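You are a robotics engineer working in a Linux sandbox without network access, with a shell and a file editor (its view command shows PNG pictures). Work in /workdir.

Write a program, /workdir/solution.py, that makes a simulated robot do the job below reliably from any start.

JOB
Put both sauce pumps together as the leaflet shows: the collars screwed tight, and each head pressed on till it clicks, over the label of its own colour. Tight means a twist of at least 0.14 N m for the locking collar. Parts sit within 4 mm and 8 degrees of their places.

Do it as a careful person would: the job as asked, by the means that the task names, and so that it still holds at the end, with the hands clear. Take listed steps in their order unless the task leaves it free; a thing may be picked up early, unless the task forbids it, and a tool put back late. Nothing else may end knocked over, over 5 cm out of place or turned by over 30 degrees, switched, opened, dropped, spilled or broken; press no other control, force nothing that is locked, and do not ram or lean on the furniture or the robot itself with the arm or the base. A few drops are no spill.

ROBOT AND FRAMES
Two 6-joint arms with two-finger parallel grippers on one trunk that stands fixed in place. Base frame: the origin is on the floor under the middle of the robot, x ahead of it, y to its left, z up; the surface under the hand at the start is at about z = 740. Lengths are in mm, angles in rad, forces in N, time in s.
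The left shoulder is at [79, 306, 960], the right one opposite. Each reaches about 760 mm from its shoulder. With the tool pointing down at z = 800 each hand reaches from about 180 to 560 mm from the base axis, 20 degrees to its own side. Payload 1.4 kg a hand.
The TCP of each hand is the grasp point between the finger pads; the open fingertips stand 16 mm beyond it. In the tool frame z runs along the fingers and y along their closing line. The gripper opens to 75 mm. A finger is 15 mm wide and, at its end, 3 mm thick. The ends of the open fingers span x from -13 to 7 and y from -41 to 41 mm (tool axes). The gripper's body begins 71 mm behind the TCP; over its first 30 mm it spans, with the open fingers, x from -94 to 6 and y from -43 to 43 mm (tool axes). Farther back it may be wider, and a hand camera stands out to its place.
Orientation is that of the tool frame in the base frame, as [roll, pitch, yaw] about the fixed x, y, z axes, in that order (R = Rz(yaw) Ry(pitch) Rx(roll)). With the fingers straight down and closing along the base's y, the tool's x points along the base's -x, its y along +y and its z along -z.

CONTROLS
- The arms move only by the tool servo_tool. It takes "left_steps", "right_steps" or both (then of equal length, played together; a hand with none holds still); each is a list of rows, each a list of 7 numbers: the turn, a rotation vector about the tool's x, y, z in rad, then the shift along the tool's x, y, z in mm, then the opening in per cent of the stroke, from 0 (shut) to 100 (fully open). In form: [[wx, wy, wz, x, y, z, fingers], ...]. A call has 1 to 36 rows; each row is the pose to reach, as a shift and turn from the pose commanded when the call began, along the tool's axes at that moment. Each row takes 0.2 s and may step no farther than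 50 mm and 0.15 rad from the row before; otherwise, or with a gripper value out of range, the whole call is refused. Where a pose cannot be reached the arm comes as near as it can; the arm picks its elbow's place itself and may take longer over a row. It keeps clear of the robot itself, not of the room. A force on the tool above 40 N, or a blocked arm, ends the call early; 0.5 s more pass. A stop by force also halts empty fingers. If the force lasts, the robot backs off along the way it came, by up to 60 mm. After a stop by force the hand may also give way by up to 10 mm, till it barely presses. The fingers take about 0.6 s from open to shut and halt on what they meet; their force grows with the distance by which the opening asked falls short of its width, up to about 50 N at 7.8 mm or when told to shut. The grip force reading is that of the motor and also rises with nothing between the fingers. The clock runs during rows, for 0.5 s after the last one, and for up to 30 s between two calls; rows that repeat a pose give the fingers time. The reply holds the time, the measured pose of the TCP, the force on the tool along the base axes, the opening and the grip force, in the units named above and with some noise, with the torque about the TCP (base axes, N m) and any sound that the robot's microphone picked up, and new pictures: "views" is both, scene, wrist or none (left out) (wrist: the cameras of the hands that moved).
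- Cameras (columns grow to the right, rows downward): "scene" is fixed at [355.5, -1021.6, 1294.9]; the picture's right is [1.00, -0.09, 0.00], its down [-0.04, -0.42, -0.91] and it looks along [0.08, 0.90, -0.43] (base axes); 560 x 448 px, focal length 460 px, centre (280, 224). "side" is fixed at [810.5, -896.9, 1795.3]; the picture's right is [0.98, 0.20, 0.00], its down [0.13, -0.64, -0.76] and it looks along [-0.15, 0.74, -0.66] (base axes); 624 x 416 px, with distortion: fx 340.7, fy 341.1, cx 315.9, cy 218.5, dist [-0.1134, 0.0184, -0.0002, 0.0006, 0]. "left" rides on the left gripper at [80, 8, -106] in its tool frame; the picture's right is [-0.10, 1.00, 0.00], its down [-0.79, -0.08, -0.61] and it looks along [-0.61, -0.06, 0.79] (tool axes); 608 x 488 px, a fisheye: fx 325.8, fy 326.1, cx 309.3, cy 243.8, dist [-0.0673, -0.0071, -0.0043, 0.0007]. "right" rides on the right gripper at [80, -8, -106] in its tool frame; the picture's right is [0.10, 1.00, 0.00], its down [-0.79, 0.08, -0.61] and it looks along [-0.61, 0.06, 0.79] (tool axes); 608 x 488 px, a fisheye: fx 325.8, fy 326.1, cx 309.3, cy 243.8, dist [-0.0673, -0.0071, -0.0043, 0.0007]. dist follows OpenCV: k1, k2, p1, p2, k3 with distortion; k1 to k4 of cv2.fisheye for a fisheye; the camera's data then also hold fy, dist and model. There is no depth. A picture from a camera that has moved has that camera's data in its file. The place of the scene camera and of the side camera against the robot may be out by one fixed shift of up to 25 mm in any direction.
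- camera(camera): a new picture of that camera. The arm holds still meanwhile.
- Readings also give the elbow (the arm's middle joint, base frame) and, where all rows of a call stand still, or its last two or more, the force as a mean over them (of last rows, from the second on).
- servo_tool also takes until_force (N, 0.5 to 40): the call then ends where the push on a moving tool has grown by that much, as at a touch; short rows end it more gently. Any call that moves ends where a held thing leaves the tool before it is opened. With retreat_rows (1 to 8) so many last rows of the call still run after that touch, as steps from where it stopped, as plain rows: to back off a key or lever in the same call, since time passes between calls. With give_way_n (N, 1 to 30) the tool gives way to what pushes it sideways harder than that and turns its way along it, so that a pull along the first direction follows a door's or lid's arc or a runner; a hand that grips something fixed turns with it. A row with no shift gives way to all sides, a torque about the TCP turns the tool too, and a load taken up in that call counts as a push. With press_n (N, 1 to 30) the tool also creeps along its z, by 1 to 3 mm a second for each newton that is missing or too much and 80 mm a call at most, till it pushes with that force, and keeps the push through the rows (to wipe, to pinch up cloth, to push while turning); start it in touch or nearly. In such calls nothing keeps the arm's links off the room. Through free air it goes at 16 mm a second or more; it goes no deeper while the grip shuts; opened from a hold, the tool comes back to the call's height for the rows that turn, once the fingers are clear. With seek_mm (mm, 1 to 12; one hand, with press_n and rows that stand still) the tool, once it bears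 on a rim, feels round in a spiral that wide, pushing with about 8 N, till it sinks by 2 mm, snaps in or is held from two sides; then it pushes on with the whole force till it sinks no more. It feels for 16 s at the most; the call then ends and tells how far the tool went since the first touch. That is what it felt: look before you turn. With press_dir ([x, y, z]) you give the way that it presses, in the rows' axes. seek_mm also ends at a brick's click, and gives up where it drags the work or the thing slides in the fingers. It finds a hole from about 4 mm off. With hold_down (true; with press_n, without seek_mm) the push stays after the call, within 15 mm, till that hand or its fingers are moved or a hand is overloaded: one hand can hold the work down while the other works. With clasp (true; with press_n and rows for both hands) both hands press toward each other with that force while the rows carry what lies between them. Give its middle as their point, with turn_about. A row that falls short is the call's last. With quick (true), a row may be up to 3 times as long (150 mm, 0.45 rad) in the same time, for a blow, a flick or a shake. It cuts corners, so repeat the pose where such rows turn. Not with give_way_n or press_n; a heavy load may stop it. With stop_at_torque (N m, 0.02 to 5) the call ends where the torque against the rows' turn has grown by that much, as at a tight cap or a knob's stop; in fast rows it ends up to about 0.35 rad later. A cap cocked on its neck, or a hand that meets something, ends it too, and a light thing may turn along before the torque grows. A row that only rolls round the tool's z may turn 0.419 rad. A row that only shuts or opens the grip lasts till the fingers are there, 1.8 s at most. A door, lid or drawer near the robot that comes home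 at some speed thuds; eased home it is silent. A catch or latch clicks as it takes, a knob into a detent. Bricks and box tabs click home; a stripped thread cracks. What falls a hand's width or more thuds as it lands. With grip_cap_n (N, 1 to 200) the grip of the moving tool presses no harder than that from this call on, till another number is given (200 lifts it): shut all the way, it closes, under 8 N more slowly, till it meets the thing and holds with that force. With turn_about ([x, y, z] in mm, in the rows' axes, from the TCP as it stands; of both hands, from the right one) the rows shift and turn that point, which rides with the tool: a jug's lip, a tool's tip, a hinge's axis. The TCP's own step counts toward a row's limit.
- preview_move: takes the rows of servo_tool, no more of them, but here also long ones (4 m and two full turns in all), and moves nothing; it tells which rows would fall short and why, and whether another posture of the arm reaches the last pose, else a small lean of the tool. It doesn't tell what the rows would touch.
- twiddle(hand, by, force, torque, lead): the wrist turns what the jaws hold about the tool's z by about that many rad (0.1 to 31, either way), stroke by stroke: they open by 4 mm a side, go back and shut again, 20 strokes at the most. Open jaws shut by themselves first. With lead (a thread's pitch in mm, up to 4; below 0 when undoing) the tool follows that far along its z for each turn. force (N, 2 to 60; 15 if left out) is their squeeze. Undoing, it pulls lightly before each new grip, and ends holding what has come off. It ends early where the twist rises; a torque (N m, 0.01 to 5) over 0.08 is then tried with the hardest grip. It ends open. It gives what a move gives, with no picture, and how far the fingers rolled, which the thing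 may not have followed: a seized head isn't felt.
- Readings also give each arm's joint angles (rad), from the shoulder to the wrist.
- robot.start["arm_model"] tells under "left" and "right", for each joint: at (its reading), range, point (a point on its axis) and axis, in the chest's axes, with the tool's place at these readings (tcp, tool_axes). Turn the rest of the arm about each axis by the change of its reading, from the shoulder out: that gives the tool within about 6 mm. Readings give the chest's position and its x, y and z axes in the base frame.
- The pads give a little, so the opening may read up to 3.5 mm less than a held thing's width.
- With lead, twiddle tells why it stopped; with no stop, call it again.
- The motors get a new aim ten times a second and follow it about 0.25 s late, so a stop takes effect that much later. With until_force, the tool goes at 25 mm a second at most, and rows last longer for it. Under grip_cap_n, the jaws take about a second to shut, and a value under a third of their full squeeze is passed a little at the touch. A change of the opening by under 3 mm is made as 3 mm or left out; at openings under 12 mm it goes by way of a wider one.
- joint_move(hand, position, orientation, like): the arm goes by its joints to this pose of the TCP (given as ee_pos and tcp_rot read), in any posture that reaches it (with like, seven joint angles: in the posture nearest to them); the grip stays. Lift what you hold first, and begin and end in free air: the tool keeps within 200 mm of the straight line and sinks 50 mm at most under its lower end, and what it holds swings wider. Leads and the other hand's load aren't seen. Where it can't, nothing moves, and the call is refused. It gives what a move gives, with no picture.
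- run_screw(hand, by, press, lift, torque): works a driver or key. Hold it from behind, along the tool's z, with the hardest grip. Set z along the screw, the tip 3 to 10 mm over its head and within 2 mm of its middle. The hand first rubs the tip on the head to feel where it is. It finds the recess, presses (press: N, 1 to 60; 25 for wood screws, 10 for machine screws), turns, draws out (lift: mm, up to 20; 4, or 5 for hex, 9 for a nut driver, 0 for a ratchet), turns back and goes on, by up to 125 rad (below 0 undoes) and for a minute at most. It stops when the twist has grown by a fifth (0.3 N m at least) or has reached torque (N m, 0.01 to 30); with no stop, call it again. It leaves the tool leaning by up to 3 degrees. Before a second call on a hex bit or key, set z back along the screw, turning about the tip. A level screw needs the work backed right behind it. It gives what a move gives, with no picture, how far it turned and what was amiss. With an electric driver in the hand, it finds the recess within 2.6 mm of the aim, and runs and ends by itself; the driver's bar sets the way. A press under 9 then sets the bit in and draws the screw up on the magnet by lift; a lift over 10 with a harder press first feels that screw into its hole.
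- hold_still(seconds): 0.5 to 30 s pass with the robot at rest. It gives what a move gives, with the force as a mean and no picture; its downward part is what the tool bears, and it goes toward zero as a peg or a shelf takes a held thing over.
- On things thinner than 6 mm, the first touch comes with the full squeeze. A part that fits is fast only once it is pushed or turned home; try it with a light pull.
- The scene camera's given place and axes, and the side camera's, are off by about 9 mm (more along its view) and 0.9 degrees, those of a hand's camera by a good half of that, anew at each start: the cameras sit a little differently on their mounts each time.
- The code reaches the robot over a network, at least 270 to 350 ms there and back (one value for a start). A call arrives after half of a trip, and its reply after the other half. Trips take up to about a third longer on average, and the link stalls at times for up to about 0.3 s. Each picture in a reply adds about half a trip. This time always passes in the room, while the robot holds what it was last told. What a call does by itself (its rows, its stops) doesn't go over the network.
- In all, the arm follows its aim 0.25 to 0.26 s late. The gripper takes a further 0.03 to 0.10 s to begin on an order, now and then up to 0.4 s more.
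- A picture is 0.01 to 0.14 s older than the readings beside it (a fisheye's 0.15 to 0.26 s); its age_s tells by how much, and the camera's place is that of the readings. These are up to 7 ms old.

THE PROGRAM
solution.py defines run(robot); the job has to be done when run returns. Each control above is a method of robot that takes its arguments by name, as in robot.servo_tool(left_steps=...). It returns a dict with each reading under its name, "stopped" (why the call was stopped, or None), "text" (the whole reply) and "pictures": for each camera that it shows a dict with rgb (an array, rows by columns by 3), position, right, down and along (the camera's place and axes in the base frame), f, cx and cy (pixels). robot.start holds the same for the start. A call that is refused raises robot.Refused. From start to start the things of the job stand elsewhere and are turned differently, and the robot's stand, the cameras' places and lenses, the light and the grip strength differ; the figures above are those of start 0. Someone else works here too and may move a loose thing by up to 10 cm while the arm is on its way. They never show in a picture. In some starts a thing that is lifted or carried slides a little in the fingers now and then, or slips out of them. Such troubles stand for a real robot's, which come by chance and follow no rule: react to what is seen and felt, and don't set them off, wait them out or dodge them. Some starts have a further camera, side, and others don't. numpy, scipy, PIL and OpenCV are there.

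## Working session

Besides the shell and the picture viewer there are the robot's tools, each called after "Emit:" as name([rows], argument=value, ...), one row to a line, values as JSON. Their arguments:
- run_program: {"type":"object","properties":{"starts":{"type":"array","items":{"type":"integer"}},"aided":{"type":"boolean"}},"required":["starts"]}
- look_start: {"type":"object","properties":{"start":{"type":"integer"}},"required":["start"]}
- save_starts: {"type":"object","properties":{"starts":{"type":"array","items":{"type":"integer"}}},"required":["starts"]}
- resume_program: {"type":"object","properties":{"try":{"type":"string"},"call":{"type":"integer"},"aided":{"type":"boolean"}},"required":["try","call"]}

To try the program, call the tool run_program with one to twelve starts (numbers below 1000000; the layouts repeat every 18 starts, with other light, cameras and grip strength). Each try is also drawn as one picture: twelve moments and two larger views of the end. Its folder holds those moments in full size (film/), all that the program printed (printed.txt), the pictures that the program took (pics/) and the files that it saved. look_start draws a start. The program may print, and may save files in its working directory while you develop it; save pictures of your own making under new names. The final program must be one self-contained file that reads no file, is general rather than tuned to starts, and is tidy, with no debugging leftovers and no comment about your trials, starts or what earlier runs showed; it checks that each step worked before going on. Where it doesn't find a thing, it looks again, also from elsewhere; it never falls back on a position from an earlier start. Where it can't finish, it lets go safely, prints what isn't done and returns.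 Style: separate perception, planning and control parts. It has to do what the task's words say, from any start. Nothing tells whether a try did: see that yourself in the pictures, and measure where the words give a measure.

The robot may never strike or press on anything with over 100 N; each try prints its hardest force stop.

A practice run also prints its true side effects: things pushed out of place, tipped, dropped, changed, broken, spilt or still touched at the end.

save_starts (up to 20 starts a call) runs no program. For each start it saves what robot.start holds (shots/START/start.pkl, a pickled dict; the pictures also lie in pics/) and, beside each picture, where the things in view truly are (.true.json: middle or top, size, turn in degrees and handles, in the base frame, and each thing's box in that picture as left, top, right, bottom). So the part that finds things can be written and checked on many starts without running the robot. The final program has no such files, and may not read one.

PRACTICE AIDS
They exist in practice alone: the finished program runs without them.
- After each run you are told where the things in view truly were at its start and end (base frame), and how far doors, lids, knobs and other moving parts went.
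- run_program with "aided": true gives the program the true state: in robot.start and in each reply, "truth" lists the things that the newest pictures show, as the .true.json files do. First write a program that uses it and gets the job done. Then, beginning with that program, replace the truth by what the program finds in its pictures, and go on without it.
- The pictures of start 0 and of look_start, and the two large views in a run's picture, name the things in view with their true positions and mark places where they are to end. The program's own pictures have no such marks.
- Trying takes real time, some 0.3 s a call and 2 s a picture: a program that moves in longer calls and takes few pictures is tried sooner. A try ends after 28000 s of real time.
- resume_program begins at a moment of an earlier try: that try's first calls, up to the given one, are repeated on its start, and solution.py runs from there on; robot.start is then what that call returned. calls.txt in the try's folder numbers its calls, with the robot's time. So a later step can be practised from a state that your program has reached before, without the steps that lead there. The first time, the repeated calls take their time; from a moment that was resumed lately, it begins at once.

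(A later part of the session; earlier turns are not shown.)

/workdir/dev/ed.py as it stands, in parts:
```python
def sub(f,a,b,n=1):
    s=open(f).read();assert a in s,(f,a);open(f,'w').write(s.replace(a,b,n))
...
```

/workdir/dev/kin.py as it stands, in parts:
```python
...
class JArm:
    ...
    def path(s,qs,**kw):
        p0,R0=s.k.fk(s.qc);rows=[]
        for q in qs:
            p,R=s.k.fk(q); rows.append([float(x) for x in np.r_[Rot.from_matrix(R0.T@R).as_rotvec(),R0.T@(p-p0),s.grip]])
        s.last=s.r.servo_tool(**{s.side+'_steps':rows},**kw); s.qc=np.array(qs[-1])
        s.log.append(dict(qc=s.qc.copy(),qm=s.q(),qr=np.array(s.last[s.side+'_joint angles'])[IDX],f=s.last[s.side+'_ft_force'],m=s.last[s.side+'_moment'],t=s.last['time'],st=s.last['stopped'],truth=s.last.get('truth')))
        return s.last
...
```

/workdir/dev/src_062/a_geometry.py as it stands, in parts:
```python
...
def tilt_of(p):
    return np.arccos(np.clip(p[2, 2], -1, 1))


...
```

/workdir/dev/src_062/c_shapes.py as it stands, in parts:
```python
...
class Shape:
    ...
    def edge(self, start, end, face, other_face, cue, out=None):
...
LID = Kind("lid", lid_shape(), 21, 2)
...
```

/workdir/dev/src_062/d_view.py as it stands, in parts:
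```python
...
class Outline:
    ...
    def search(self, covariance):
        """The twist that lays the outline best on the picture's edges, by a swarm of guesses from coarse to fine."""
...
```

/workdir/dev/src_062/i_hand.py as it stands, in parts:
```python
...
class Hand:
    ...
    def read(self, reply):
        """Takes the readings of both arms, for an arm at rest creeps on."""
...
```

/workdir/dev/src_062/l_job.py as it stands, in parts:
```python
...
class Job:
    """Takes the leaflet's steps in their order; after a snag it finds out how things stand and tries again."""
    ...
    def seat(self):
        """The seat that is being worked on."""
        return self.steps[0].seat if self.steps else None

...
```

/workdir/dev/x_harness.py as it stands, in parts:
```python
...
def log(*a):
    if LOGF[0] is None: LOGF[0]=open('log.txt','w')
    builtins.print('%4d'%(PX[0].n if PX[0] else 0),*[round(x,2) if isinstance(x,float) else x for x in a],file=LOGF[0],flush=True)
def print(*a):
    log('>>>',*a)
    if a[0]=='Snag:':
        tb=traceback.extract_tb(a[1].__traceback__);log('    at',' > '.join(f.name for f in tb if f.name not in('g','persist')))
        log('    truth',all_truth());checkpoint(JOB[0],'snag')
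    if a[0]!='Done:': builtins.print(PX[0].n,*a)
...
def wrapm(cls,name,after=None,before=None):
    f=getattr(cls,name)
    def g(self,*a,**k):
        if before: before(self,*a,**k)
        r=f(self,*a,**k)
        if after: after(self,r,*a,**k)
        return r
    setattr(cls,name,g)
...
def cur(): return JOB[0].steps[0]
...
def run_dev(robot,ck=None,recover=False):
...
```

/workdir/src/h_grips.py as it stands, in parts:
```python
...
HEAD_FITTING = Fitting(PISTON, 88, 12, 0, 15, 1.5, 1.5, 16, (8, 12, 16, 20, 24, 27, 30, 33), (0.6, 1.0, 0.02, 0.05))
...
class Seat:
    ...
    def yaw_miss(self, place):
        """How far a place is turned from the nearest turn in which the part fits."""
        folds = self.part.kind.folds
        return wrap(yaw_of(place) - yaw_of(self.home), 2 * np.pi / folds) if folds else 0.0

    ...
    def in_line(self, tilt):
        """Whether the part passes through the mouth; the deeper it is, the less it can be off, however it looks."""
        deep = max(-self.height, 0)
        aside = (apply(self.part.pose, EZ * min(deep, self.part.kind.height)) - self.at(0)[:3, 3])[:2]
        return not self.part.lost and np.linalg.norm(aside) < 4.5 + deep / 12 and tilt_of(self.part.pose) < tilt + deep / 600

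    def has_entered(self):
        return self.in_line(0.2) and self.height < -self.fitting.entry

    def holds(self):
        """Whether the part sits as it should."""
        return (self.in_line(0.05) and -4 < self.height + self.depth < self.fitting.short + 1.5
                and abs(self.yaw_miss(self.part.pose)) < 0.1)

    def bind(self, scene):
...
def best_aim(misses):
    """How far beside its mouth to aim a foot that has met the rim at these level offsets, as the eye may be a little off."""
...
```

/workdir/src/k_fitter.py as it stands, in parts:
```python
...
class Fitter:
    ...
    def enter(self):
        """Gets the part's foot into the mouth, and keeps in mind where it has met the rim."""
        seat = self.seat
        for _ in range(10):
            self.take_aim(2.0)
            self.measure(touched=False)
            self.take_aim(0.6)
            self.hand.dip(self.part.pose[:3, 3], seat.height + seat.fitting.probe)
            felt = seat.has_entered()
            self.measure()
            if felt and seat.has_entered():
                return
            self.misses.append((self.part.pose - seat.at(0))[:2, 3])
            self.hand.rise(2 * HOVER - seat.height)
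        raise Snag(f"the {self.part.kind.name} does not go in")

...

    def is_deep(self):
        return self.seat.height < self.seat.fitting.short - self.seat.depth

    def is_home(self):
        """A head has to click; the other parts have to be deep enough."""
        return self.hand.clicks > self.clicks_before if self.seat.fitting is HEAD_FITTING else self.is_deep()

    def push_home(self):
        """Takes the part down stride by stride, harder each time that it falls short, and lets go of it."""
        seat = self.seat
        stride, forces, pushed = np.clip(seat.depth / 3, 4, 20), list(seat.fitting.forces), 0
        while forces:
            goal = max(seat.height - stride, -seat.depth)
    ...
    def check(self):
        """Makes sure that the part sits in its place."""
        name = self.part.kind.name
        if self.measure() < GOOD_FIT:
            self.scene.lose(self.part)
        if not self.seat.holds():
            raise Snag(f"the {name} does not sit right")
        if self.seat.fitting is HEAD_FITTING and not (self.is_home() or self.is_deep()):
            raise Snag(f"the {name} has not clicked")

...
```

```bash
cd /workdir && ls runs/066_start60; grep -v "look \|bearings\|aimed" runs/066_start60/log.txt | cut -c1-210 | sed -n 1,130p
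```

```text
calls.txt
ck_146.pkl
ck_206.pkl
ck_277.pkl
ck_304.pkl
ck_327.pkl
ck_367.pkl
ck_79.pkl
film
film.png
log.txt
looks.pkl
pics
printed.txt
solution.py
  79 CHECKPOINT fitting the red pump's jar rss 86 t None wall 3 cpu 0
  79 TAKE jar right at [ 460. -346.  745.] tilt 0 pitch -0 cost 0.7 h 80
  92  gripped 57.6 16.5 place [-2.1  0.  96.3] F [ 1.  -0.2  0. ] M [ 0.02  0.03 -0.03]
 100  measured off [-4.3 -3.9 14.8] rot [-1.7  0.3  0.1] q 0.63 sd [0.23 0.3  0.39] st 0.0 | jar [281 -22 856] y-129 t2 sta [319  22 765] y-129 t0
 103  measured off [-0.3  0.4  5.8] rot [ 0.2 -0.5 -0.1] q 0.62 sd [0.2  0.25 0.33] st 0.0 | jar [284 -19 847] y-129 t1 sta [319  22 765] y-129 t0
 104  AIM [0. 0. 0.]
 105  dipped off [ 0.8  0.3 -2.3] rot [ 0.1 -0.2  0. ] at mouth [1.67 1.08] F [-1.4 -0.8  2.9] M [-0.14 -0.08  0.01]
 107  measured off [ 1.9 -0.5 -2.4] rot [-0.1 -0.7 -0.1] q 0.59 sd [0.27 0.28 0.58] st 0.0 | jar [285 -20 839] y-129 t0 sta [319  22 765] y-129 t0
 111  measured off [-0.4  0.8  5.3] rot [ 0.4 -0.4 -0.1] q 0.61 sd [0.2  0.24 0.33] st 0.0 | jar [284 -19 846] y-128 t1 sta [319  22 765] y-129 t0
 112  AIM [-0.4  0.   0. ]
 113  dipped off [-0.9  0.6  0.8] rot [-0.   0.2  0.1] at mouth [-1.23  0.28] F [ 0.1 -2.8  5.5] M [-0.09  0.16  0.06]
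 115  measured off [0.6 0.6 0.5] rot [0.2 0.1 0.1] q 0.57 sd [0.27 0.27 0.46] st 0.0 | jar [285 -19 842] y-128 t1 sta [319  22 765] y-129 t0
 119  measured off [-0.   1.8  7.8] rot [ 0.7 -0.6  0.1] q 0.62 sd [0.2  0.24 0.32] st 0.0 | jar [284 -18 849] y-128 t1 sta [319  22 765] y-129 t0
 123  AIM [-0.8 -0.4  0. ]
 124  dipped off [-1.8  1.1  1.3] rot [0.3 0.  0.1] at mouth [-2.28  0.7 ] F [-2.6 -1.7  6.2] M [-0.24 -0.03 -0.01]
 126  measured off [-1.6  0.   1.4] rot [-0.5 -0.1  0. ] q 0.59 sd [0.27 0.28 0.34] st 0.0 | jar [284 -19 843] y-128 t0 sta [319  22 765] y-129 t0
 130  measured off [ 0.4 -0.3  5.1] rot [ 0.5 -0.9 -0. ] q 0.57 sd [0.2  0.24 0.3 ] st 0.0 | jar [285 -20 846] y-128 t1 sta [319  22 765] y-129 t0
 131  AIM [ 0.  -1.2  0. ]
 132  dipped off [ 0.9 -0.6 -2.9] rot [-0.3  0.   0.1] at mouth [2.01 0.47] F [-1.  -1.7  2.8] M [-0.03  0.11 -0.01]
 134  measured off [ 1.4 -0.4 -3.3] rot [-0.2 -0.1  0.3] q 0.59 sd [0.28 0.29 0.57] st 0.0 | jar [286 -20 838] y-128 t1 sta [319  22 765] y-129 t0
 135  lowered (0, 3) off [  1.1  -0.4 -22.4] rot [-0.  -0.1 -0.3] F [ 0.5 -0.3  0.9] M [-0.01  0.01  0.05]
 137  measured off [  1.5   0.  -23.2] rot [ 0.2 -0.2 -0.1] q 0.63 sd [0.31 0.3  0.67] st 0.0 | jar [285 -20 818] y-129 t1 sta [319  22 765] y-129 t0
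 138  lowered (3, 3) off [  2.3   0.2 -42.2] rot [ 0.3 -0.1 -0.1] F [0.9 0.1 5.2] M [-0.25 -0.05  0.02]
 140  measured off [  1.6   0.3 -41.5] rot [ 0.2 -0.1 -0. ] q 0.64 sd [0.32 0.29 0.46] st 0.0 | jar [286 -19 799] y-129 t1 sta [319  22 765] y-129 t0
 145  measured off [  2.3   0.1 -43.5] rot [-0.3 -0.7 -0.1] q 0.70 sd [0.36 0.36 0.57] st 0.0 | jar [285 -19 798] y-129 t0 sta [319  22 765] y-129 t0
 146 >>> Done: fitting the red pump's jar
 146 CHECKPOINT fitting the yellow pump's lid rss 190 t 422.3 wall 196 cpu 9
 146 TAKE lid left at [289. 430. 743.] tilt 0 pitch -0 cost 1.1 h 8
 157  gripped 57.5 22.5 place [ 0.5 -0.  25. ] F [-0.9 -0.1 -0.3] M [-0.01  0.01 -0.01]
 164  measured off [-2.9  0.  12.9] rot [ 0.3  1.  -0. ] q 0.65 sd [0.26 0.27 0.33] st 0.4 | lid [351  63 874] y-129 t1 jar [352  65 798] y-128 t0
 168  measured off [ 0.6 -0.5  5.7] rot [-0.5 -0.8 -0.3] q 0.65 sd [0.2  0.23 0.28] st 0.4 | lid [355  63 867] y-129 t1 jar [352  65 798] y-128 t0
 170  AIM [0. 0. 0.]
 171  dipped off [-0.3 -0.2 -0.9] rot [0.3 0.  0.1] at mouth [-0.13 -0.34] F [-1.6  1.6  4.9] M [-0.2  -0.1   0.01]
 173  measured off [-0.3 -0.2 -0.9] rot [-0.7 -0.8  0.2] q 0.63 sd [0.27 0.4  0.34] st 0.3 | lid [354  63 861] y-129 t1 jar [352  64 798] y-128 t0
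 177  measured off [ 1.8 -1.   6.3] rot [-0.9 -1.  -0. ] q 0.65 sd [0.21 0.26 0.29] st 0.3 | lid [356  62 868] y-129 t1 jar [352  65 798] y-128 t0
 177  AIM [0.4 0.4 0. ]
 178  dipped off [ 0.3 -0.1 -1. ] rot [-0.1 -0.2 -0.1] at mouth [ 0.54 -0.28] F [-1.4  0.7  4.6] M [-0.27 -0.13 -0.03]
 180  measured off [ 0.4 -0.1 -0.7] rot [-0.5 -0.5  0.1] q 0.65 sd [0.25 0.35 0.33] st 0.3 | lid [355  63 861] y-129 t1 jar [352  64 798] y-128 t0
 184  measured off [1.  1.1 6.1] rot [-0.7 -0.6 -0. ] q 0.62 sd [0.21 0.25 0.29] st 0.2 | lid [355  64 867] y-128 t1 jar [352  65 798] y-128 t0
 188  AIM [-0.4  1.6  0. ]
 189  dipped off [-1.1  1.3 -1.4] rot [ 0.3  0.4 -0.2] at mouth [-0.76  0.99] F [-2.6  2.5  5.5] M [-0.13 -0.21  0.03]
 190    SHIFTED lid
 191    SHIFTED lid
 191  measured off [-1.3  1.2 -2.3] rot [-1.8 -2.6 -0.3] q 0.73 sd [0.55 0.57 1.2 ] st 0.2 | lid [353  64 859] y-129 t4 jar [352  64 798] y-128 t0
 192  lowered (0, 6) off [-0.8  0.9 -2.7] rot [ 0.1 -0.2 -0.3] F [-4.3  2.2  6.1] M [-0.14 -0.23 -0.03]
 194    SHIFTED lid
 194  measured off [-0.9  1.3 -2.9] rot [-2.  -2.8  0.1] q 0.74 sd [0.51 0.54 1.23] st 0.2 | lid [354  64 859] y-129 t4 jar [352  64 799] y-128 t0
 195  lowered (6, 12) off [-0.9  1.6 -3.4] rot [0.2 0.1 0. ] F [-3.4  1.2 12.3] M [-0.07 -0.21  0.02]
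 197    SHIFTED lid
 197  measured off [-0.9  1.3 -3.1] rot [-2.1 -2.9 -0.3] q 0.72 sd [0.49 0.49 1.26] st 0.2 | lid [354  64 859] y-129 t4 jar [352  64 798] y-129 t0
 198  lowered (12, 18) off [-1.3  0.8 -4.2] rot [ 0.2 -0.  -0.4] F [-3.2  0.2 18.2] M [-0.09 -0.18 -0.04]
 200    SHIFTED lid
 200  measured off [-1.   1.7 -2.9] rot [-1.7 -2.8 -0.4] q 0.75 sd [0.61 0.77 1.29] st 0.2 | lid [354  64 859] y-129 t4 jar [352  64 798] y-129 t0
 205  measured off [-0.6  1.1 -4.3] rot [-0.4 -2.9 -0.3] q 0.75 sd [0.49 0.64 0.39] st 0.2 | lid [354  64 859] y-129 t4 jar [352  64 798] y-129 t0
 206 >>> Done: fitting the yellow pump's lid
 206 CHECKPOINT fitting the red pump's lid rss 190 t 568.3 wall 374 cpu 16
 206 TAKE lid right at [ 309. -355.  744.] tilt 0 pitch -0 cost 0.6 h 8
 217  gripped 57.5 22.1 place [-0.2  0.  24.5] F [-0.4  0.3  0.1] M [-0.03  0.02 -0.01]
 224  measured off [-2.5 -3.2 12.8] rot [-1.2  0.4 -0.1] q 0.67 sd [0.33 0.57 0.39] st 0.1 | lid [284 -19 875] y-128 t1 jar [285 -19 798] y-129 t0
 227  measured off [1.4 2.4 7. ] rot [ 0.7 -0.9 -0.1] q 0.68 sd [0.23 0.33 0.32] st 0.2 | lid [287 -14 869] y-128 t1 jar [285 -19 798] y-129 t0
 229  AIM [0. 0. 0.]
 230  dipped off [-0.2  0.4 -1.1] rot [-0.1 -0.  -0.2] at mouth [0.08 0.71] F [-2.3 -1.2  6.3] M [ 0.07 -0.19 -0.05]
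 232  measured off [ 0.1  0.  -0.6] rot [-0.3 -0.2 -0.1] q 0.64 sd [0.32 0.44 0.41] st 0.2 | lid [286 -16 861] y-128 t0 jar [285 -19 798] y-129 t0
 236  measured off [1.2 2.  8.2] rot [ 0.9 -1.3  0.4] q 0.70 sd [0.24 0.33 0.33] st 0.3 | lid [287 -14 870] y-128 t2 jar [285 -19 798] y-129 t0
 236  AIM [-0.4  0.   0. ]
 237  dipped off [-0.8  0.2 -0.6] rot [-0.1 -0.3  0.4] at mouth [-0.67  0.38] F [-1.1 -2.3  6.6] M [-0.06 -0.12 -0.01]
 239  measured off [-0.8  0.6 -0.2] rot [ 0.  -0.3  0.4] q 0.69 sd [0.32 0.43 0.4 ] st 0.3 | lid [285 -16 861] y-128 t0 jar [285 -19 798] y-129 t0
 243  measured off [2.  0.5 6.6] rot [ 0.8 -0.8 -0.2] q 0.65 sd [0.24 0.32 0.33] st 0.4 | lid [288 -16 868] y-128 t1 jar [285 -19 798] y-129 t0
 243  AIM [ 0.8 -0.8  0. ]
 244  dipped off [ 0.5 -0.6 -0. ] rot [ 0.   0.  -0.2] at mouth [ 0.46 -0.63] F [-0.8 -1.9  5.3] M [ 0.1  -0.14 -0.04]
 246  measured off [ 0.6 -0.6  0. ] rot [-0.1 -0.3 -0.1] q 0.68 sd [0.31 0.44 0.4 ] st 0.3 | lid [286 -17 861] y-128 t0 jar [285 -18 799] y-129 t0
 250  measured off [2.6 2.5 7. ] rot [ 0.6 -0.9  0.1] q 0.67 sd [0.26 0.39 0.33] st 0.4 | lid [288 -14 868] y-128 t1 jar [285 -18 798] y-129 t0
 250  AIM [1.2 1.6 0. ]
 251  dipped off [ 0.6  1.4 -0.4] rot [-0.3 -0.   0.2] at mouth [0.67 1.51] F [-0.7 -1.7  5.6] M [ 0.09 -0.07 -0.01]
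 253  measured off [ 1.2  1.1 -0.3] rot [-0.2 -0.2  0. ] q 0.66 sd [0.32 0.45 0.41] st 0.3 | lid [287 -15 861] y-128 t0 jar [285 -18 799] y-129 t0
 256  measured off [ 1.5  1.2 12.4] rot [-0.3 -0.1 -0.1] q 0.66 sd [0.24 0.33 0.33] st 0.4 | lid [287 -15 874] y-128 t0 jar [285 -18 798] y-129 t0
 260  AIM [-1.2 -1.6  0. ]
 261  dipped off [-1.8 -1.8 -2.7] rot [-0.5  0.4 -0.1] at mouth [-1.22 -1.18] F [-0.2 -2.   3.8] M [ 0.14  0.08 -0.04]
 263  measured off [-1.6 -2.  -3.3] rot [ 0.4  2.8 -0.6] q 0.59 sd [0.32 0.43 0.42] st 0.4 | lid [284 -18 859] y-129 t4 jar [285 -18 798] y-129 t0
 264  lowered (0, 6) off [-1.5 -2.  -2.9] rot [ 0.7  0.2 -0.4] F [2.1 2.2 7.9] M [-0.11  0.26  0.04]
 266  measured off [-1.8 -2.1 -3.6] rot [ 1.4  2.4 -0.5] q 0.63 sd [0.32 0.38 0.38] st 0.3 | lid [284 -18 859] y-128 t4 jar [285 -19 798] y-129 t0
 267  lowered (6, 12) off [-1.9 -3.7 -4.4] rot [-0.  -0.  -0.4] F [ 0.6  0.4 11.9] M [-0.17  0.26  0.  ]
 269    SHIFTED lid
 269  measured off [-2.7 -2.3 -2.6] rot [2.7 2.6 0.2] q 0.64 sd [0.68 0.54 1.03] st 0.3 | lid [283 -19 859] y-128 t4 jar [285 -19 799] y-129 t1
 270  lowered (12, 18) off [-0.9 -1.9 -5.1] rot [-0.2  0.2  0.1] F [-1.8 -1.8 18.1] M [ 0.06 -0.05  0.  ]
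 272  measured off [-2.2 -2.  -3.3] rot [1.2 2.5 0.6] q 0.63 sd [0.33 0.47 0.44] st 0.3 | lid [284 -18 859] y-128 t4 jar [285 -18 798] y-129 t0
 277  measured off [-2.6 -1.8 -3.5] rot [1.8 3.  0.5] q 0.69 sd [0.31 0.46 0.39] st 0.3 | lid [284 -18 859] y-128 t4 jar [285 -18 798] y-129 t0
 277 >>> Snag: the lid does not sit right
 277     at do > check
 277     truth sta [319  22 765] y-129 t0 jar [352  64 798] y-129 t0 lid [354  64 859] y-129 t4 bar [452 361 799] y-84 t0 spr [420 285 774] y-84 t0 pis [358 352 788] y-84 t0 jar [285 -18 798] y-129 t0 lid [284 
 277 CHECKPOINT snag rss 192 t 730.2 wall 577 cpu 24
 280 TAKE lid left at [293. -17. 848.] tilt 3 pitch 10 cost 0.9 h 8
 287  gripped 57.5 22.2 place [ 2.1 -0.  24.2] F [ 0.8 -1.   4.9] M [ 0.   -0.07 -0.01]
 290  measured off [-2.3 -1.  -2.9] rot [2.6 3.4 0.1] q 0.69 sd [0.33 0.49 0.4 ] st 0.2 | lid [285 -18 859] y-129 t4 jar [285 -18 798] y-129 t0
 291  lowered (0, 6) off [-1.8 -1.6 -3.2] rot [-0.4 -0.  -0. ] F [ 0.8 -2.6  5.6] M [0.1  0.11 0.  ]
 293  measured off [-1.4 -2.  -4.3] rot [ 1.2  1.7 -0.1] q 0.61 sd [0.41 0.52 0.5 ] st 0.3 | lid [285 -18 859] y-129 t4 jar [285 -18 798] y-129 t0
 294  lowered (6, 12) off [-0.9 -2.2 -5. ] rot [-0.3 -0.5 -0.1] F [ 1.  -1.3 12. ] M [ 0.    0.07 -0.03]
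 296    SHIFTED lid
 296  measured off [-2.1 -1.6 -3.7] rot [ 1.9  2.5 -0.3] q 0.64 sd [0.76 0.78 0.99] st 0.3 | lid [285 -18 859] y-129 t4 jar [285 -18 798] y-129 t0
 297  lowered (12, 18) off [-1.2 -1.9 -4.6] rot [-0.1 -0.5 -0.1] F [ 0.8 -0.6 15.8] M [ 0.03  0.08 -0.03]
 299    SHIFTED lid
 299  measured off [-2.5 -1.3 -3.3] rot [ 2.3  2.5 -0.1] q 0.58 sd [0.81 0.8  0.94] st 0.3 | lid [285 -18 859] y-128 t4 jar [286 -18 798] y-129 t0
 304  measured off [-1.7 -1.6 -2.9] rot [ 2.1  3.2 -1.5] q 0.70 sd [0.33 0.54 0.4 ] st 0.2 | lid [286 -18 858] y-130 t4 jar [286 -18 798] y-129 t0
 304 >>> Snag: the lid does not sit right
 304     at do > check
 304     truth sta [319  22 765] y-129 t0 jar [352  64 798] y-129 t0 lid [354  64 859] y-129 t4 bar [452 361 799] y-84 t0 spr [420 285 774] y-84 t0 pis [358 352 788] y-84 t0 jar [286 -18 798] y-129 t0 lid [286 
 304 CHECKPOINT snag rss 192 t 798.1 wall 658 cpu 29
 307 TAKE lid left at [295. -15. 848.] tilt 4 pitch 10 cost 0.9 h 8
 315  gripped 57.1 21.2 place [ 2.   0.  26.5] F [-0.8  0.4 -0.2] M [-0.01  0.01  0.01]
 318  measured off [-1.2 -2.  -3.5] rot [ 1.7  3.  -1.6] q 0.64 sd [0.34 0.53 0.38] st 0.2 | lid [286 -19 858] y-130 t4 jar [286 -19 799] y-129 t0
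 319  lowered (0, 6) off [ 0.  -1.7 -6.4] rot [-0.4 -0.2 -0.2] F [0.5 0.1 3.9] M [-0.05  0.06 -0.05]
 321  measured off [-0.9 -2.  -5.9] rot [-0.2  0.1 -0.2] q 0.62 sd [0.34 0.54 0.4 ] st 0.1 | lid [286 -18 856] y-128 t0 jar [286 -18 798] y-128 t0
 326  measured off [-0.9 -1.6 -5.3] rot [ 0.1  0.6 -0.5] q 0.70 sd [0.34 0.55 0.42] st 0.1 | lid [286 -18 856] y-128 t0 jar [286 -18 798] y-128 t0
 327 >>> Done: fitting the red pump's lid
 327 CHECKPOINT fitting the yellow pump's barrel rss 192 t 861.3 wall 724 cpu 32
 327 TAKE barrel left at [464. 366. 744.] tilt 0 pitch 10 cost 1.0 h 95
 334  gripped 25.0 29.8 place [ 16.3  -0.  110. ] F [0.1 0.3 3.7] M [ 0.03  0.04 -0.04]
 341  measured off [-3.1 -4.9 16.1] rot [-0.4  0.8  0.5] q 0.77 sd [0.24 0.22 0.35] st 1.8 | bar [351  62 931] y-127 t1 lid [354  64 859] y-129 t4
 344  measured off [-2.2 -0.7  3.7] rot [-0.4 -0.4 -0.4] q 0.72 sd [0.19 0.18 0.28] st 1.8 | bar [351  66 919] y-128 t1 lid [354  64 859] y-129 t4
 345  AIM [0. 0. 0.]
 346  dipped off [-1.1  0.5 -5. ] rot [0.5 0.6 0.1] at mouth [ 0.02 -0.48] F [-0.3  0.8 -0.3] M [-0.03 -0.02 -0.03]
 347    SHIFTED lid
 348  measured off [-0.1 -0.9 -4.5] rot [0.6 0.6 0. ] q 0.72 sd [0.26 0.24 0.47] st 1.0 | bar [353  66 910] y-128 t1 lid [353  65 855] y-129 t0
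 349  lowered (0, 4) off [  1.   -1.3 -21.9] rot [-0.4 -0.8 -0. ] F [ 0.7 -1.6  3.9] M [0.01 0.03 0.04]
 351  measured off [  0.7  -1.7 -21.7] rot [-0.5 -0.9 -0.3] q 0.69 sd [0.3  0.28 0.49] st 0.6 | bar [352  67 892] y-128 t1 lid [353  66 855] y-129 t0
 352  lowered (4, 4) off [  0.6  -1.4 -41.9] rot [-0.1 -0.4 -0.2] F [-0.7 -0.8  3.8] M [0.02 0.04 0.05]
 354  measured off [  0.7  -1.3 -42.2] rot [-0.  -0.4  0.2] q 0.66 sd [0.38 0.37 0.48] st 0.3 | bar [353  67 872] y-128 t0 lid [353  66 855] y-129 t0
 355  lowered (4, 4) off [  0.8  -0.9 -62.7] rot [ 0.2 -0.2  0. ] F [-1.2 -0.4  5.2] M [ 0.   -0.01  0.04]
 357  measured off [  0.3  -0.8 -62.5] rot [ 0.2 -0.   0. ] q 0.69 sd [0.46 0.47 0.48] st 0.2 | bar [353  67 851] y-128 t0 lid [353  66 855] y-129 t0
 358  lowered (4, 4) off [  0.6  -1.3 -79.8] rot [-0.2 -0.2 -0.1] F [-0.3 -1.3  8.3] M [ 0.01  0.07 -0.01]
```

```bash
cd /workdir && python - <<'E'
import glob,re
for f in sorted(glob.glob('runs/0[3-6]*/log.txt')):
    L=open(f).read().split('\n');cur='';out=[]
    for i,l in enumerate(L):
        if 'CHECKPOINT' in l and 'snag' not in l:
            if out: print(f[5:16],' '.join(out))
            out=[];cur=l
        if "'s lid" in cur:
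            m=re.search(r'(measured|dipped) off \[(.*?)\] rot \[(.*?)\]',l)
            if m:
                o=[float(x) for x in m[2].split()];r=[float(x) for x in m[3].split()]
                if m[1]=='dipped': out.append('D')
                elif o[2]<2: 
                    t=re.search(r'lid \[(.*?)\] y\S+ t(\d+)',l)
                    out.append('%.1f/%.1f%s'%(o[2],(r[0]**2+r[1]**2)**.5,'(t%s)'%t[2] if t and int(t[2])>1 else ''))
            if 'lowered' in l: out.append('P')
            if 'Snag' in l: out.append('SNAG')
E
```

```text
037_start10 D -2.7/0.4 P -5.6/0.4 -5.4/0.6
037_start10 D -2.8/1.3 D -0.6/0.2 D -3.5/0.4 P -6.2/0.4 -5.7/1.1
037_start11 D -0.9/0.7 D -0.5/0.2 D -2.7/0.2 P -6.1/0.3 -6.4/0.3
037_start11 SNAG P D -4.3/0.6 P -5.6/0.1 -5.8/0.1
037_start13 D -2.5/0.4 P -5.9/0.4 -5.3/0.3
037_start13 D -2.0/0.8 P -5.2/0.4 -5.2/0.7
037_start14 D -2.5/0.4 P -5.5/0.1 -5.2/0.4
037_start14 D -3.6/0.9 P -5.0/0.8 -4.9/1.0
037_start15 D -1.5/0.8 D -0.0/1.1 D -3.4/0.6 P -4.1/0.3 P -6.0/0.9 -6.1/0.7
037_start15 SNAG D -4.0/0.7 P -5.8/0.5 -5.8/0.3
037_start4/ D -2.4/0.7 P -4.7/0.4 P -4.8/0.4 P -4.7/0.1 -4.4/0.3
037_start4/ D -3.6/0.8 P -5.5/0.4 -5.2/0.3
037_start5/ D -3.8/0.9 P -5.7/0.4 -5.5/0.6
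037_start5/ P D -3.0/0.5 P -6.0/0.2 -5.7/0.8
037_start6/ D -3.9/0.7 P -6.0/0.2 -5.7/0.1
037_start6/ D -4.3/0.9 P -6.0/0.4 -6.1/0.9
037_start7/ D -4.5/0.5 P -5.6/0.3 -5.5/0.1
037_start7/ D -5.3/1.5 P -5.6/0.3 -5.5/0.1
038_start10 D -0.4/0.8 D -2.1/0.0 P -5.5/0.2 -5.3/0.1
038_start10 SNAG D -3.3/0.9 P -5.4/0.4 -5.4/0.6
038_start10 SNAG D -1.2/0.1 D -3.9/0.1 P -6.8/0.4 -6.5/0.5
038_start10 D -2.5/0.3 P -5.6/0.7 -5.4/0.9
038_start10 SNAG D -3.4/0.4 P -6.3/0.4 -6.0/0.5
038_start10 D -3.6/0.2 P -6.3/0.2 -5.8/0.3
038_start10 D -3.4/0.4 P -5.5/0.5 -5.1/1.1
038_start10 SNAG SNAG D -4.6/0.7 P -4.9/0.3 -4.6/0.3
038_start12 D -4.4/0.5 P -6.5/0.4 -6.1/0.4
038_start12 D -4.9/0.6 P -6.0/0.1 -6.1/0.4
038_start16 SNAG D -3.5/1.0 P -4.5/0.4 P -5.7/0.2 -5.6/0.1
038_start16 D -3.1/0.3 P -5.5/0.2 -5.4/0.1
038_start17 D -3.1/0.4 P -4.9/0.9 -5.0/0.9
038_start17 D -3.0/0.7 P -6.2/0.1 -6.0/0.1
038_start8/ D -3.7/0.2 P -6.1/0.1 -6.1/0.1
038_start8/ D -4.4/0.6 P -5.9/0.4 -5.7/0.3
038_start9/ SNAG D -0.8/0.4 D -0.5/0.3 D -5.4/1.2 P -4.8/0.3 P -5.6/0.5 -5.4/0.4
038_start9/ D -4.6/0.9 P -5.5/0.6 -5.4/0.5
044_start20 D -0.6/0.5 D -2.3/0.3 P -4.6/0.6 P -5.8/0.7 SNAG -5.7/0.8 P -5.7/0.3 -5.8/0.1
044_start20 D -3.6/0.8 P -6.5/0.2 -6.1/0.0
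044_start20 D -4.1/0.7 P SNAG -5.9/0.1 P -5.9/0.1 -5.9/0.1
044_start20 D -2.9/1.6 D -1.9/0.9 D -1.7/0.9 D -1.1/0.4 D -3.1/0.8 P -6.5/0.6 -6.0/0.5
044_start20 D SNAG -3.0/0.9 P -5.2/0.3 -5.3/0.2
044_start20 D -4.9/1.0 D -5.5/1.1 P -6.3/0.1 -6.2/0.1
044_start20 D -3.9/0.9 P -4.7/0.2 P -5.5/0.3 -5.3/0.1
044_start20 SNAG P D -1.9/0.1 P -5.5/0.2 -5.2/0.3
044_start20 D -3.9/1.1 P -4.7/0.3 P -6.1/0.1 -5.8/0.2
044_start20 D -4.2/0.9 P -5.8/0.4 SNAG -4.5/0.4 P -4.9/0.2 -5.2/0.2
044_start20 D -5.4/0.5 P -5.8/0.3 -5.8/0.4
044_start20 D -5.7/1.8(t2) P SNAG -6.5/0.5 P -6.6/0.4 -6.4/0.5
044_start20 SNAG -1.8/3.4(t4) P -5.3/0.2 -5.1/0.3
044_start20 D -1.1/0.6 D -1.3/0.5 D -1.4/0.6 P -1.6/0.6 P -2.0/0.8 P -2.0/0.8 -2.7/1.8(t2) SNAG -3.6/2.2(t3) P -4.4/0.7 P -4.2/0.3 P -4.4/0.3 -4.3/0.8
044_start21 D -1.3/0.1 P -5.2/0.1 -4.8/0.3
044_start21 D -2.6/0.0 P -5.4/0.9 -5.2/0.9
044_start25 SNAG D -4.2/0.9 P -4.5/0.2 P -6.1/0.1 -5.7/0.3
044_start25 D -5.1/1.4(t2) P -5.7/0.1 -5.6/0.4
045_start28 D -2.1/0.9 P -6.0/0.6 -5.7/0.3
045_start28 D -5.1/0.6 P -6.0/0.2 -6.0/0.1
045_start29 D -3.9/0.4 P -5.9/0.4 -5.7/0.5
045_start29 D -4.0/0.5 P -4.9/0.9 -4.9/1.0
045_start30 D -2.6/0.3 P -6.1/0.1 -6.0/0.3
045_start30 D -5.3/1.1 P -6.1/0.3 -6.0/0.4
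045_start31 D -5.0/0.6 P -5.7/0.4 -6.3/0.9
045_start31 D -2.2/0.2 P -5.1/0.4 -4.7/0.6
045_start32 SNAG SNAG SNAG SNAG SNAG SNAG SNAG SNAG
045_start33 D -3.3/0.4 P -5.6/0.1 -5.5/0.4
045_start33 D -3.8/0.9 P -5.2/0.3 -5.3/0.4
045_start34 D -4.5/0.6 P -6.5/0.2 -6.4/0.2
045_start34 D -0.8/0.6 D -2.9/0.5 P -4.4/0.1 P -5.9/0.2 -5.7/0.3
045_start35 D -3.8/0.7 P -5.8/0.3 -5.6/0.4
045_start35 D -3.0/0.9 P -5.2/0.1 -4.9/0.3
045_start36 D -3.3/0.3 P -5.8/0.3 -5.5/0.3
045_start36 D -3.2/0.4 P -5.8/0.4 -5.5/0.3
045_start37 D -6.0/0.6 P -6.0/0.1 -5.9/0.3
045_start37 D -3.9/0.2 P -5.9/0.1 -6.0/0.1
046_start32 P P D 0.1/0.3 D -3.4/1.0 P -5.1/0.6 -4.7/0.9
048_start48 D -0.6/0.3 D -4.1/0.8 P -5.4/0.4 -5.2/0.4
048_start48 D -3.7/0.5 P -4.7/0.4 P -6.2/0.1 -6.0/0.2
048_start49 D -4.2/0.4 P -6.2/0.1 -6.2/0.6
048_start49 D -3.2/0.4 P -4.8/0.4 P -5.0/0.6 -5.2/0.8
048_start50 D -3.6/0.5 P -5.7/0.8 -5.5/0.6
048_start50 D -5.3/1.5 P -5.8/0.2 -5.6/0.2
048_start51 D -2.7/0.6 P -6.1/0.1 -5.9/0.0
048_start51 D -6.1/0.6 P -6.0/0.4 -5.9/0.4
048_start52 D -3.5/0.7 P -5.5/0.4 -5.7/0.2
048_start52 D -2.8/0.1 P -5.5/0.2 -5.3/0.0
048_start54 SNAG D -3.1/1.0 P -4.5/0.4 P -5.7/0.1 -5.2/0.1
048_start54 D -2.3/2.4(t3) P -2.7/4.0(t4) P -2.5/3.9(t4) P -2.2/3.3(t4) -3.3/3.4(t4) SNAG -3.6/4.0(t4) P -5.2/1.4 -5.1/1.2
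048_start55 D -5.7/0.9 P -5.4/0.0 -5.7/0.2
048_start55 D -3.1/0.6 P -5.9/0.1 -5.8/0.1
048_start56 D -2.5/1.3 P -5.7/0.3 -5.4/0.6
048_start56 D -4.1/0.5 P -5.5/0.6 -5.5/0.5
048_start57 D -3.4/1.0 P -4.3/0.3 P -6.0/0.2 -5.7/0.3
048_start57 D -4.2/0.5 P -6.2/0.1 -5.9/0.1
049_start53 D -4.3/1.3 P -4.6/0.0 P -5.8/0.2 -5.0/0.9
049_start53 D -5.1/0.6 P -5.3/0.3 -5.1/0.4
051_start48 SNAG D -4.3/0.7 P -5.7/0.3 -5.5/0.3
053_start30 SNAG D -3.0/0.5 P -6.3/0.3 -6.2/0.4
053_start30 SNAG SNAG SNAG SNAG SNAG SNAG
053_start30 SNAG D -2.4/0.1 P -5.3/0.2 -5.1/0.2
053_start30 SNAG SNAG SNAG SNAG SNAG SNAG
053_start30 SNAG D -4.9/0.6 P -6.0/0.3 -6.0/0.1
053_start30 SNAG SNAG SNAG SNAG SNAG SNAG
053_start30 SNAG D -5.9/0.4 P -5.7/0.4 -5.8/0.2
053_start30 SNAG SNAG SNAG SNAG SNAG SNAG
053_start30 D -3.1/0.8 P -5.1/0.6 -5.2/0.7
053_start30 D -3.9/0.3 P -5.5/0.2 -5.2/0.2
053_start30 D -3.6/0.7 P -4.1/0.3 P -6.3/0.1 -5.9/0.3
053_start30 D -1.0/1.1 D 0.2/0.2 D 0.1/0.1 D 0.3/0.1 D -3.1/0.1 P -5.3/0.4 -5.6/0.4
053_start30 D -2.5/0.8 P -4.7/0.3 P -5.3/0.6 -4.7/0.6
053_start30 D 0.4/0.4 D -4.2/0.2 P -5.4/0.2 -5.2/0.2
056_start30 SNAG SNAG P SNAG P P P SNAG P D -3.4/0.4 P -6.4/0.3 -6.5/0.4
057_start30 P P P SNAG D -0.4/0.4 D -5.0/1.1 P -4.8/0.2 P -5.1/0.4 -5.1/0.4
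058_start30 SNAG SNAG SNAG SNAG SNAG SNAG SNAG
059_start30 SNAG P SNAG D -3.5/0.3 P -5.6/0.2 -5.6/0.1
066_start60 D -0.9/1.1 D -0.7/0.7 D -2.3/3.2(t4) P -2.9/3.4(t4) P -3.1/3.6(t4) P -2.9/3.3(t4) -4.3/2.9(t4)
066_start60 D -0.6/0.4 D -0.2/0.3 D 0.0/0.3 D -0.3/0.3 D -3.3/2.8(t4) P -3.6/2.8(t4) P -2.6/3.7(t4) P -3.3/2.8(t4) -3.5/3.5(t4) SNAG -2.9/4.3(t4) P -4.3/2.1(t4) P -3.7/3.1(t4) P -3.3/3.4(t4) -2.9/3.8(t4) SNAG -3.5/3.4(t4) P -5.9/0.2 -5.3/0.6
```

```bash
cd /workdir && python - <<'E'
import sys; sys.path.insert(0,'dev')
from ed import *
sub('src/h_grips.py','''    def holds(self):
        """Whether the part sits as it should."""
        return (self.in_line(0.05) and -4 < self.height + self.depth < self.fitting.short + 1.5
                and abs(self.yaw_miss(self.part.pose)) < 0.1)
''','''    def is_deep(self):
        return self.height < self.fitting.short - self.depth

    def is_cocked(self):
        """Whether a lid rides on the rim with one edge."""
        return self.part.kind is LID and not self.is_deep() and tilt_of(self.part.pose) > 0.037

    def holds(self):
        """Whether the part sits as it should."""
        return (self.in_line(0.05) and -4 < self.height + self.depth < self.fitting.short + 1.5
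                and abs(self.yaw_miss(self.part.pose)) < 0.1 and not self.is_cocked())
''')
sub('src/k_fitter.py','''    def is_deep(self):
        return self.seat.height < self.seat.fitting.short - self.seat.depth

''','')
sub('src/k_fitter.py','is HEAD_FITTING else self.is_deep()','is HEAD_FITTING else self.seat.is_deep()')
sub('src/k_fitter.py','(self.is_home() or self.is_deep())','(self.is_home() or self.seat.is_deep())')
sub('src/k_fitter.py','if felt and seat.has_entered():','if felt and seat.has_entered() and not seat.is_cocked():')
E
grep -n "is_deep\|is_cocked" src/*.py dev/x_harness.py
cat > dev/x_res.py <<'E'
ATTEMPTS=3
_work=Job.work
def work(job):
    job.steps=job.steps[:2]
    _work(job)
Job.work=work
def unbias(s,r): s.seat.mouth=s.seat.mouth-s.bias;s.bias=0*s.bias
wrapm(Fitter,'check',unbias)
wrapm(Hand,'dip',before=lambda s,*a:log(' AIM',best_aim(cur().misses)))
def run(robot): run_dev(robot,'/workdir/runs/066_start60/ck_146.pkl')
E
dev/build.sh dev/x_harness.py dev/x_res.py; sed -n 144,149p runs/066_start60/calls.txt | cut -c1-160
```

```text
src/h_grips.py:74:    def is_deep(self):
src/h_grips.py:77:    def is_cocked(self):
src/h_grips.py:79:        return self.part.kind is LID and not self.is_deep() and tilt_of(self.part.pose) > 0.037
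src/h_grips.py:84:                and abs(self.yaw_miss(self.part.pose)) < 0.1 and not self.is_cocked())
src/k_fitter.py:202:            if felt and seat.has_entered() and not seat.is_cocked():
src/k_fitter.py:216:        return self.hand.clicks > self.clicks_before if self.seat.fitting is HEAD_FITTING else self.seat.is_deep()
src/k_fitter.py:242:        if self.seat.fitting is HEAD_FITTING and not (self.is_home() or self.seat.is_deep()):
3050 solution.py
144 413.8 s servo_tool
145 415.1 s servo_tool
146 422.3 s servo_tool
147 427.5 s servo_tool
148 430.0 s servo_tool
149 431.1 s servo_tool
```

Emit:
resume_program(try="066_start60", call=146, aided=true)

```text
start 60: the program ran to its end; ended at 1010 s after 244 calls; force stops 0; side effects: none; picture: runs/067_start60/film.png
truly, at the start (base frame, mm): sauce pump stand middle [319.0, 22.0, 765.0], turned -129.0 degrees; sauce jar middle [429.0, 442.0, 796.0], turned -84.0 degrees; jar lid middle [280.0, 427.0, 754.0], turned -84.0 degrees; pump barrel middle [452.0, 361.0, 799.0], turned -84.0 degrees; pump spring middle [420.0, 285.0, 774.0], turned -84.0 degrees; pump piston middle [358.0, 352.0, 788.0], turned -84.0 degrees; sauce jar middle [448.0, -346.0, 796.0], turned -86.0 degrees; jar lid middle [298.0, -356.0, 754.0], turned -86.0 degrees; pump barrel middle [408.0, -258.0, 799.0], turned 107.0 degrees; pump spring middle [413.0, -193.0, 774.0], turned -86.0 degrees; pump piston middle [363.0, -270.0, 788.0], turned -86.0 degrees; locking collar middle [330.0, 281.0, 752.0], turned 6.0 degrees; yellow pump head middle [247.0, -266.0, 758.0], turned -45.0 degrees; locking collar middle [324.0, -204.0, 752.0], turned 4.0 degrees; red pump head middle [248.0, 323.0, 758.0], turned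 -84.0 degrees; left sauce pump tray middle [352.0, 363.0, 749.0], turned -84.0 degrees
truly, at the end (base frame, mm): sauce pump stand middle [319.0, 22.0, 765.0], turned -129.0 degrees; sauce jar middle [352.0, 65.0, 798.0], turned -128.0 degrees; jar lid middle [352.0, 65.0, 856.0], turned -128.0 degrees; pump barrel middle [452.0, 361.0, 799.0], turned -84.0 degrees; pump spring middle [420.0, 285.0, 774.0], turned -84.0 degrees; pump piston middle [358.0, 352.0, 788.0], turned -84.0 degrees; sauce jar middle [285.0, -19.0, 798.0], turned -129.0 degrees; jar lid middle [285.0, -19.0, 856.0], turned -128.0 degrees; pump barrel middle [408.0, -258.0, 799.0], turned 107.0 degrees; pump spring middle [413.0, -193.0, 774.0], turned -86.0 degrees; pump piston middle [363.0, -270.0, 788.0], turned -86.0 degrees; locking collar middle [330.0, 281.0, 752.0], turned 6.0 degrees; yellow pump head middle [247.0, -266.0, 758.0], turned -45.0 degrees; locking collar middle [323.0, -204.0, 752.0], turned 4.0 degrees; red pump head middle [248.0, 323.0, 758.0], turned -84.0 degrees; left sauce pump tray middle [352.0, 363.0, 749.0], turned -84.0 degrees
247 Snag: the lid does not go in
390 Both pumps are together.
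```

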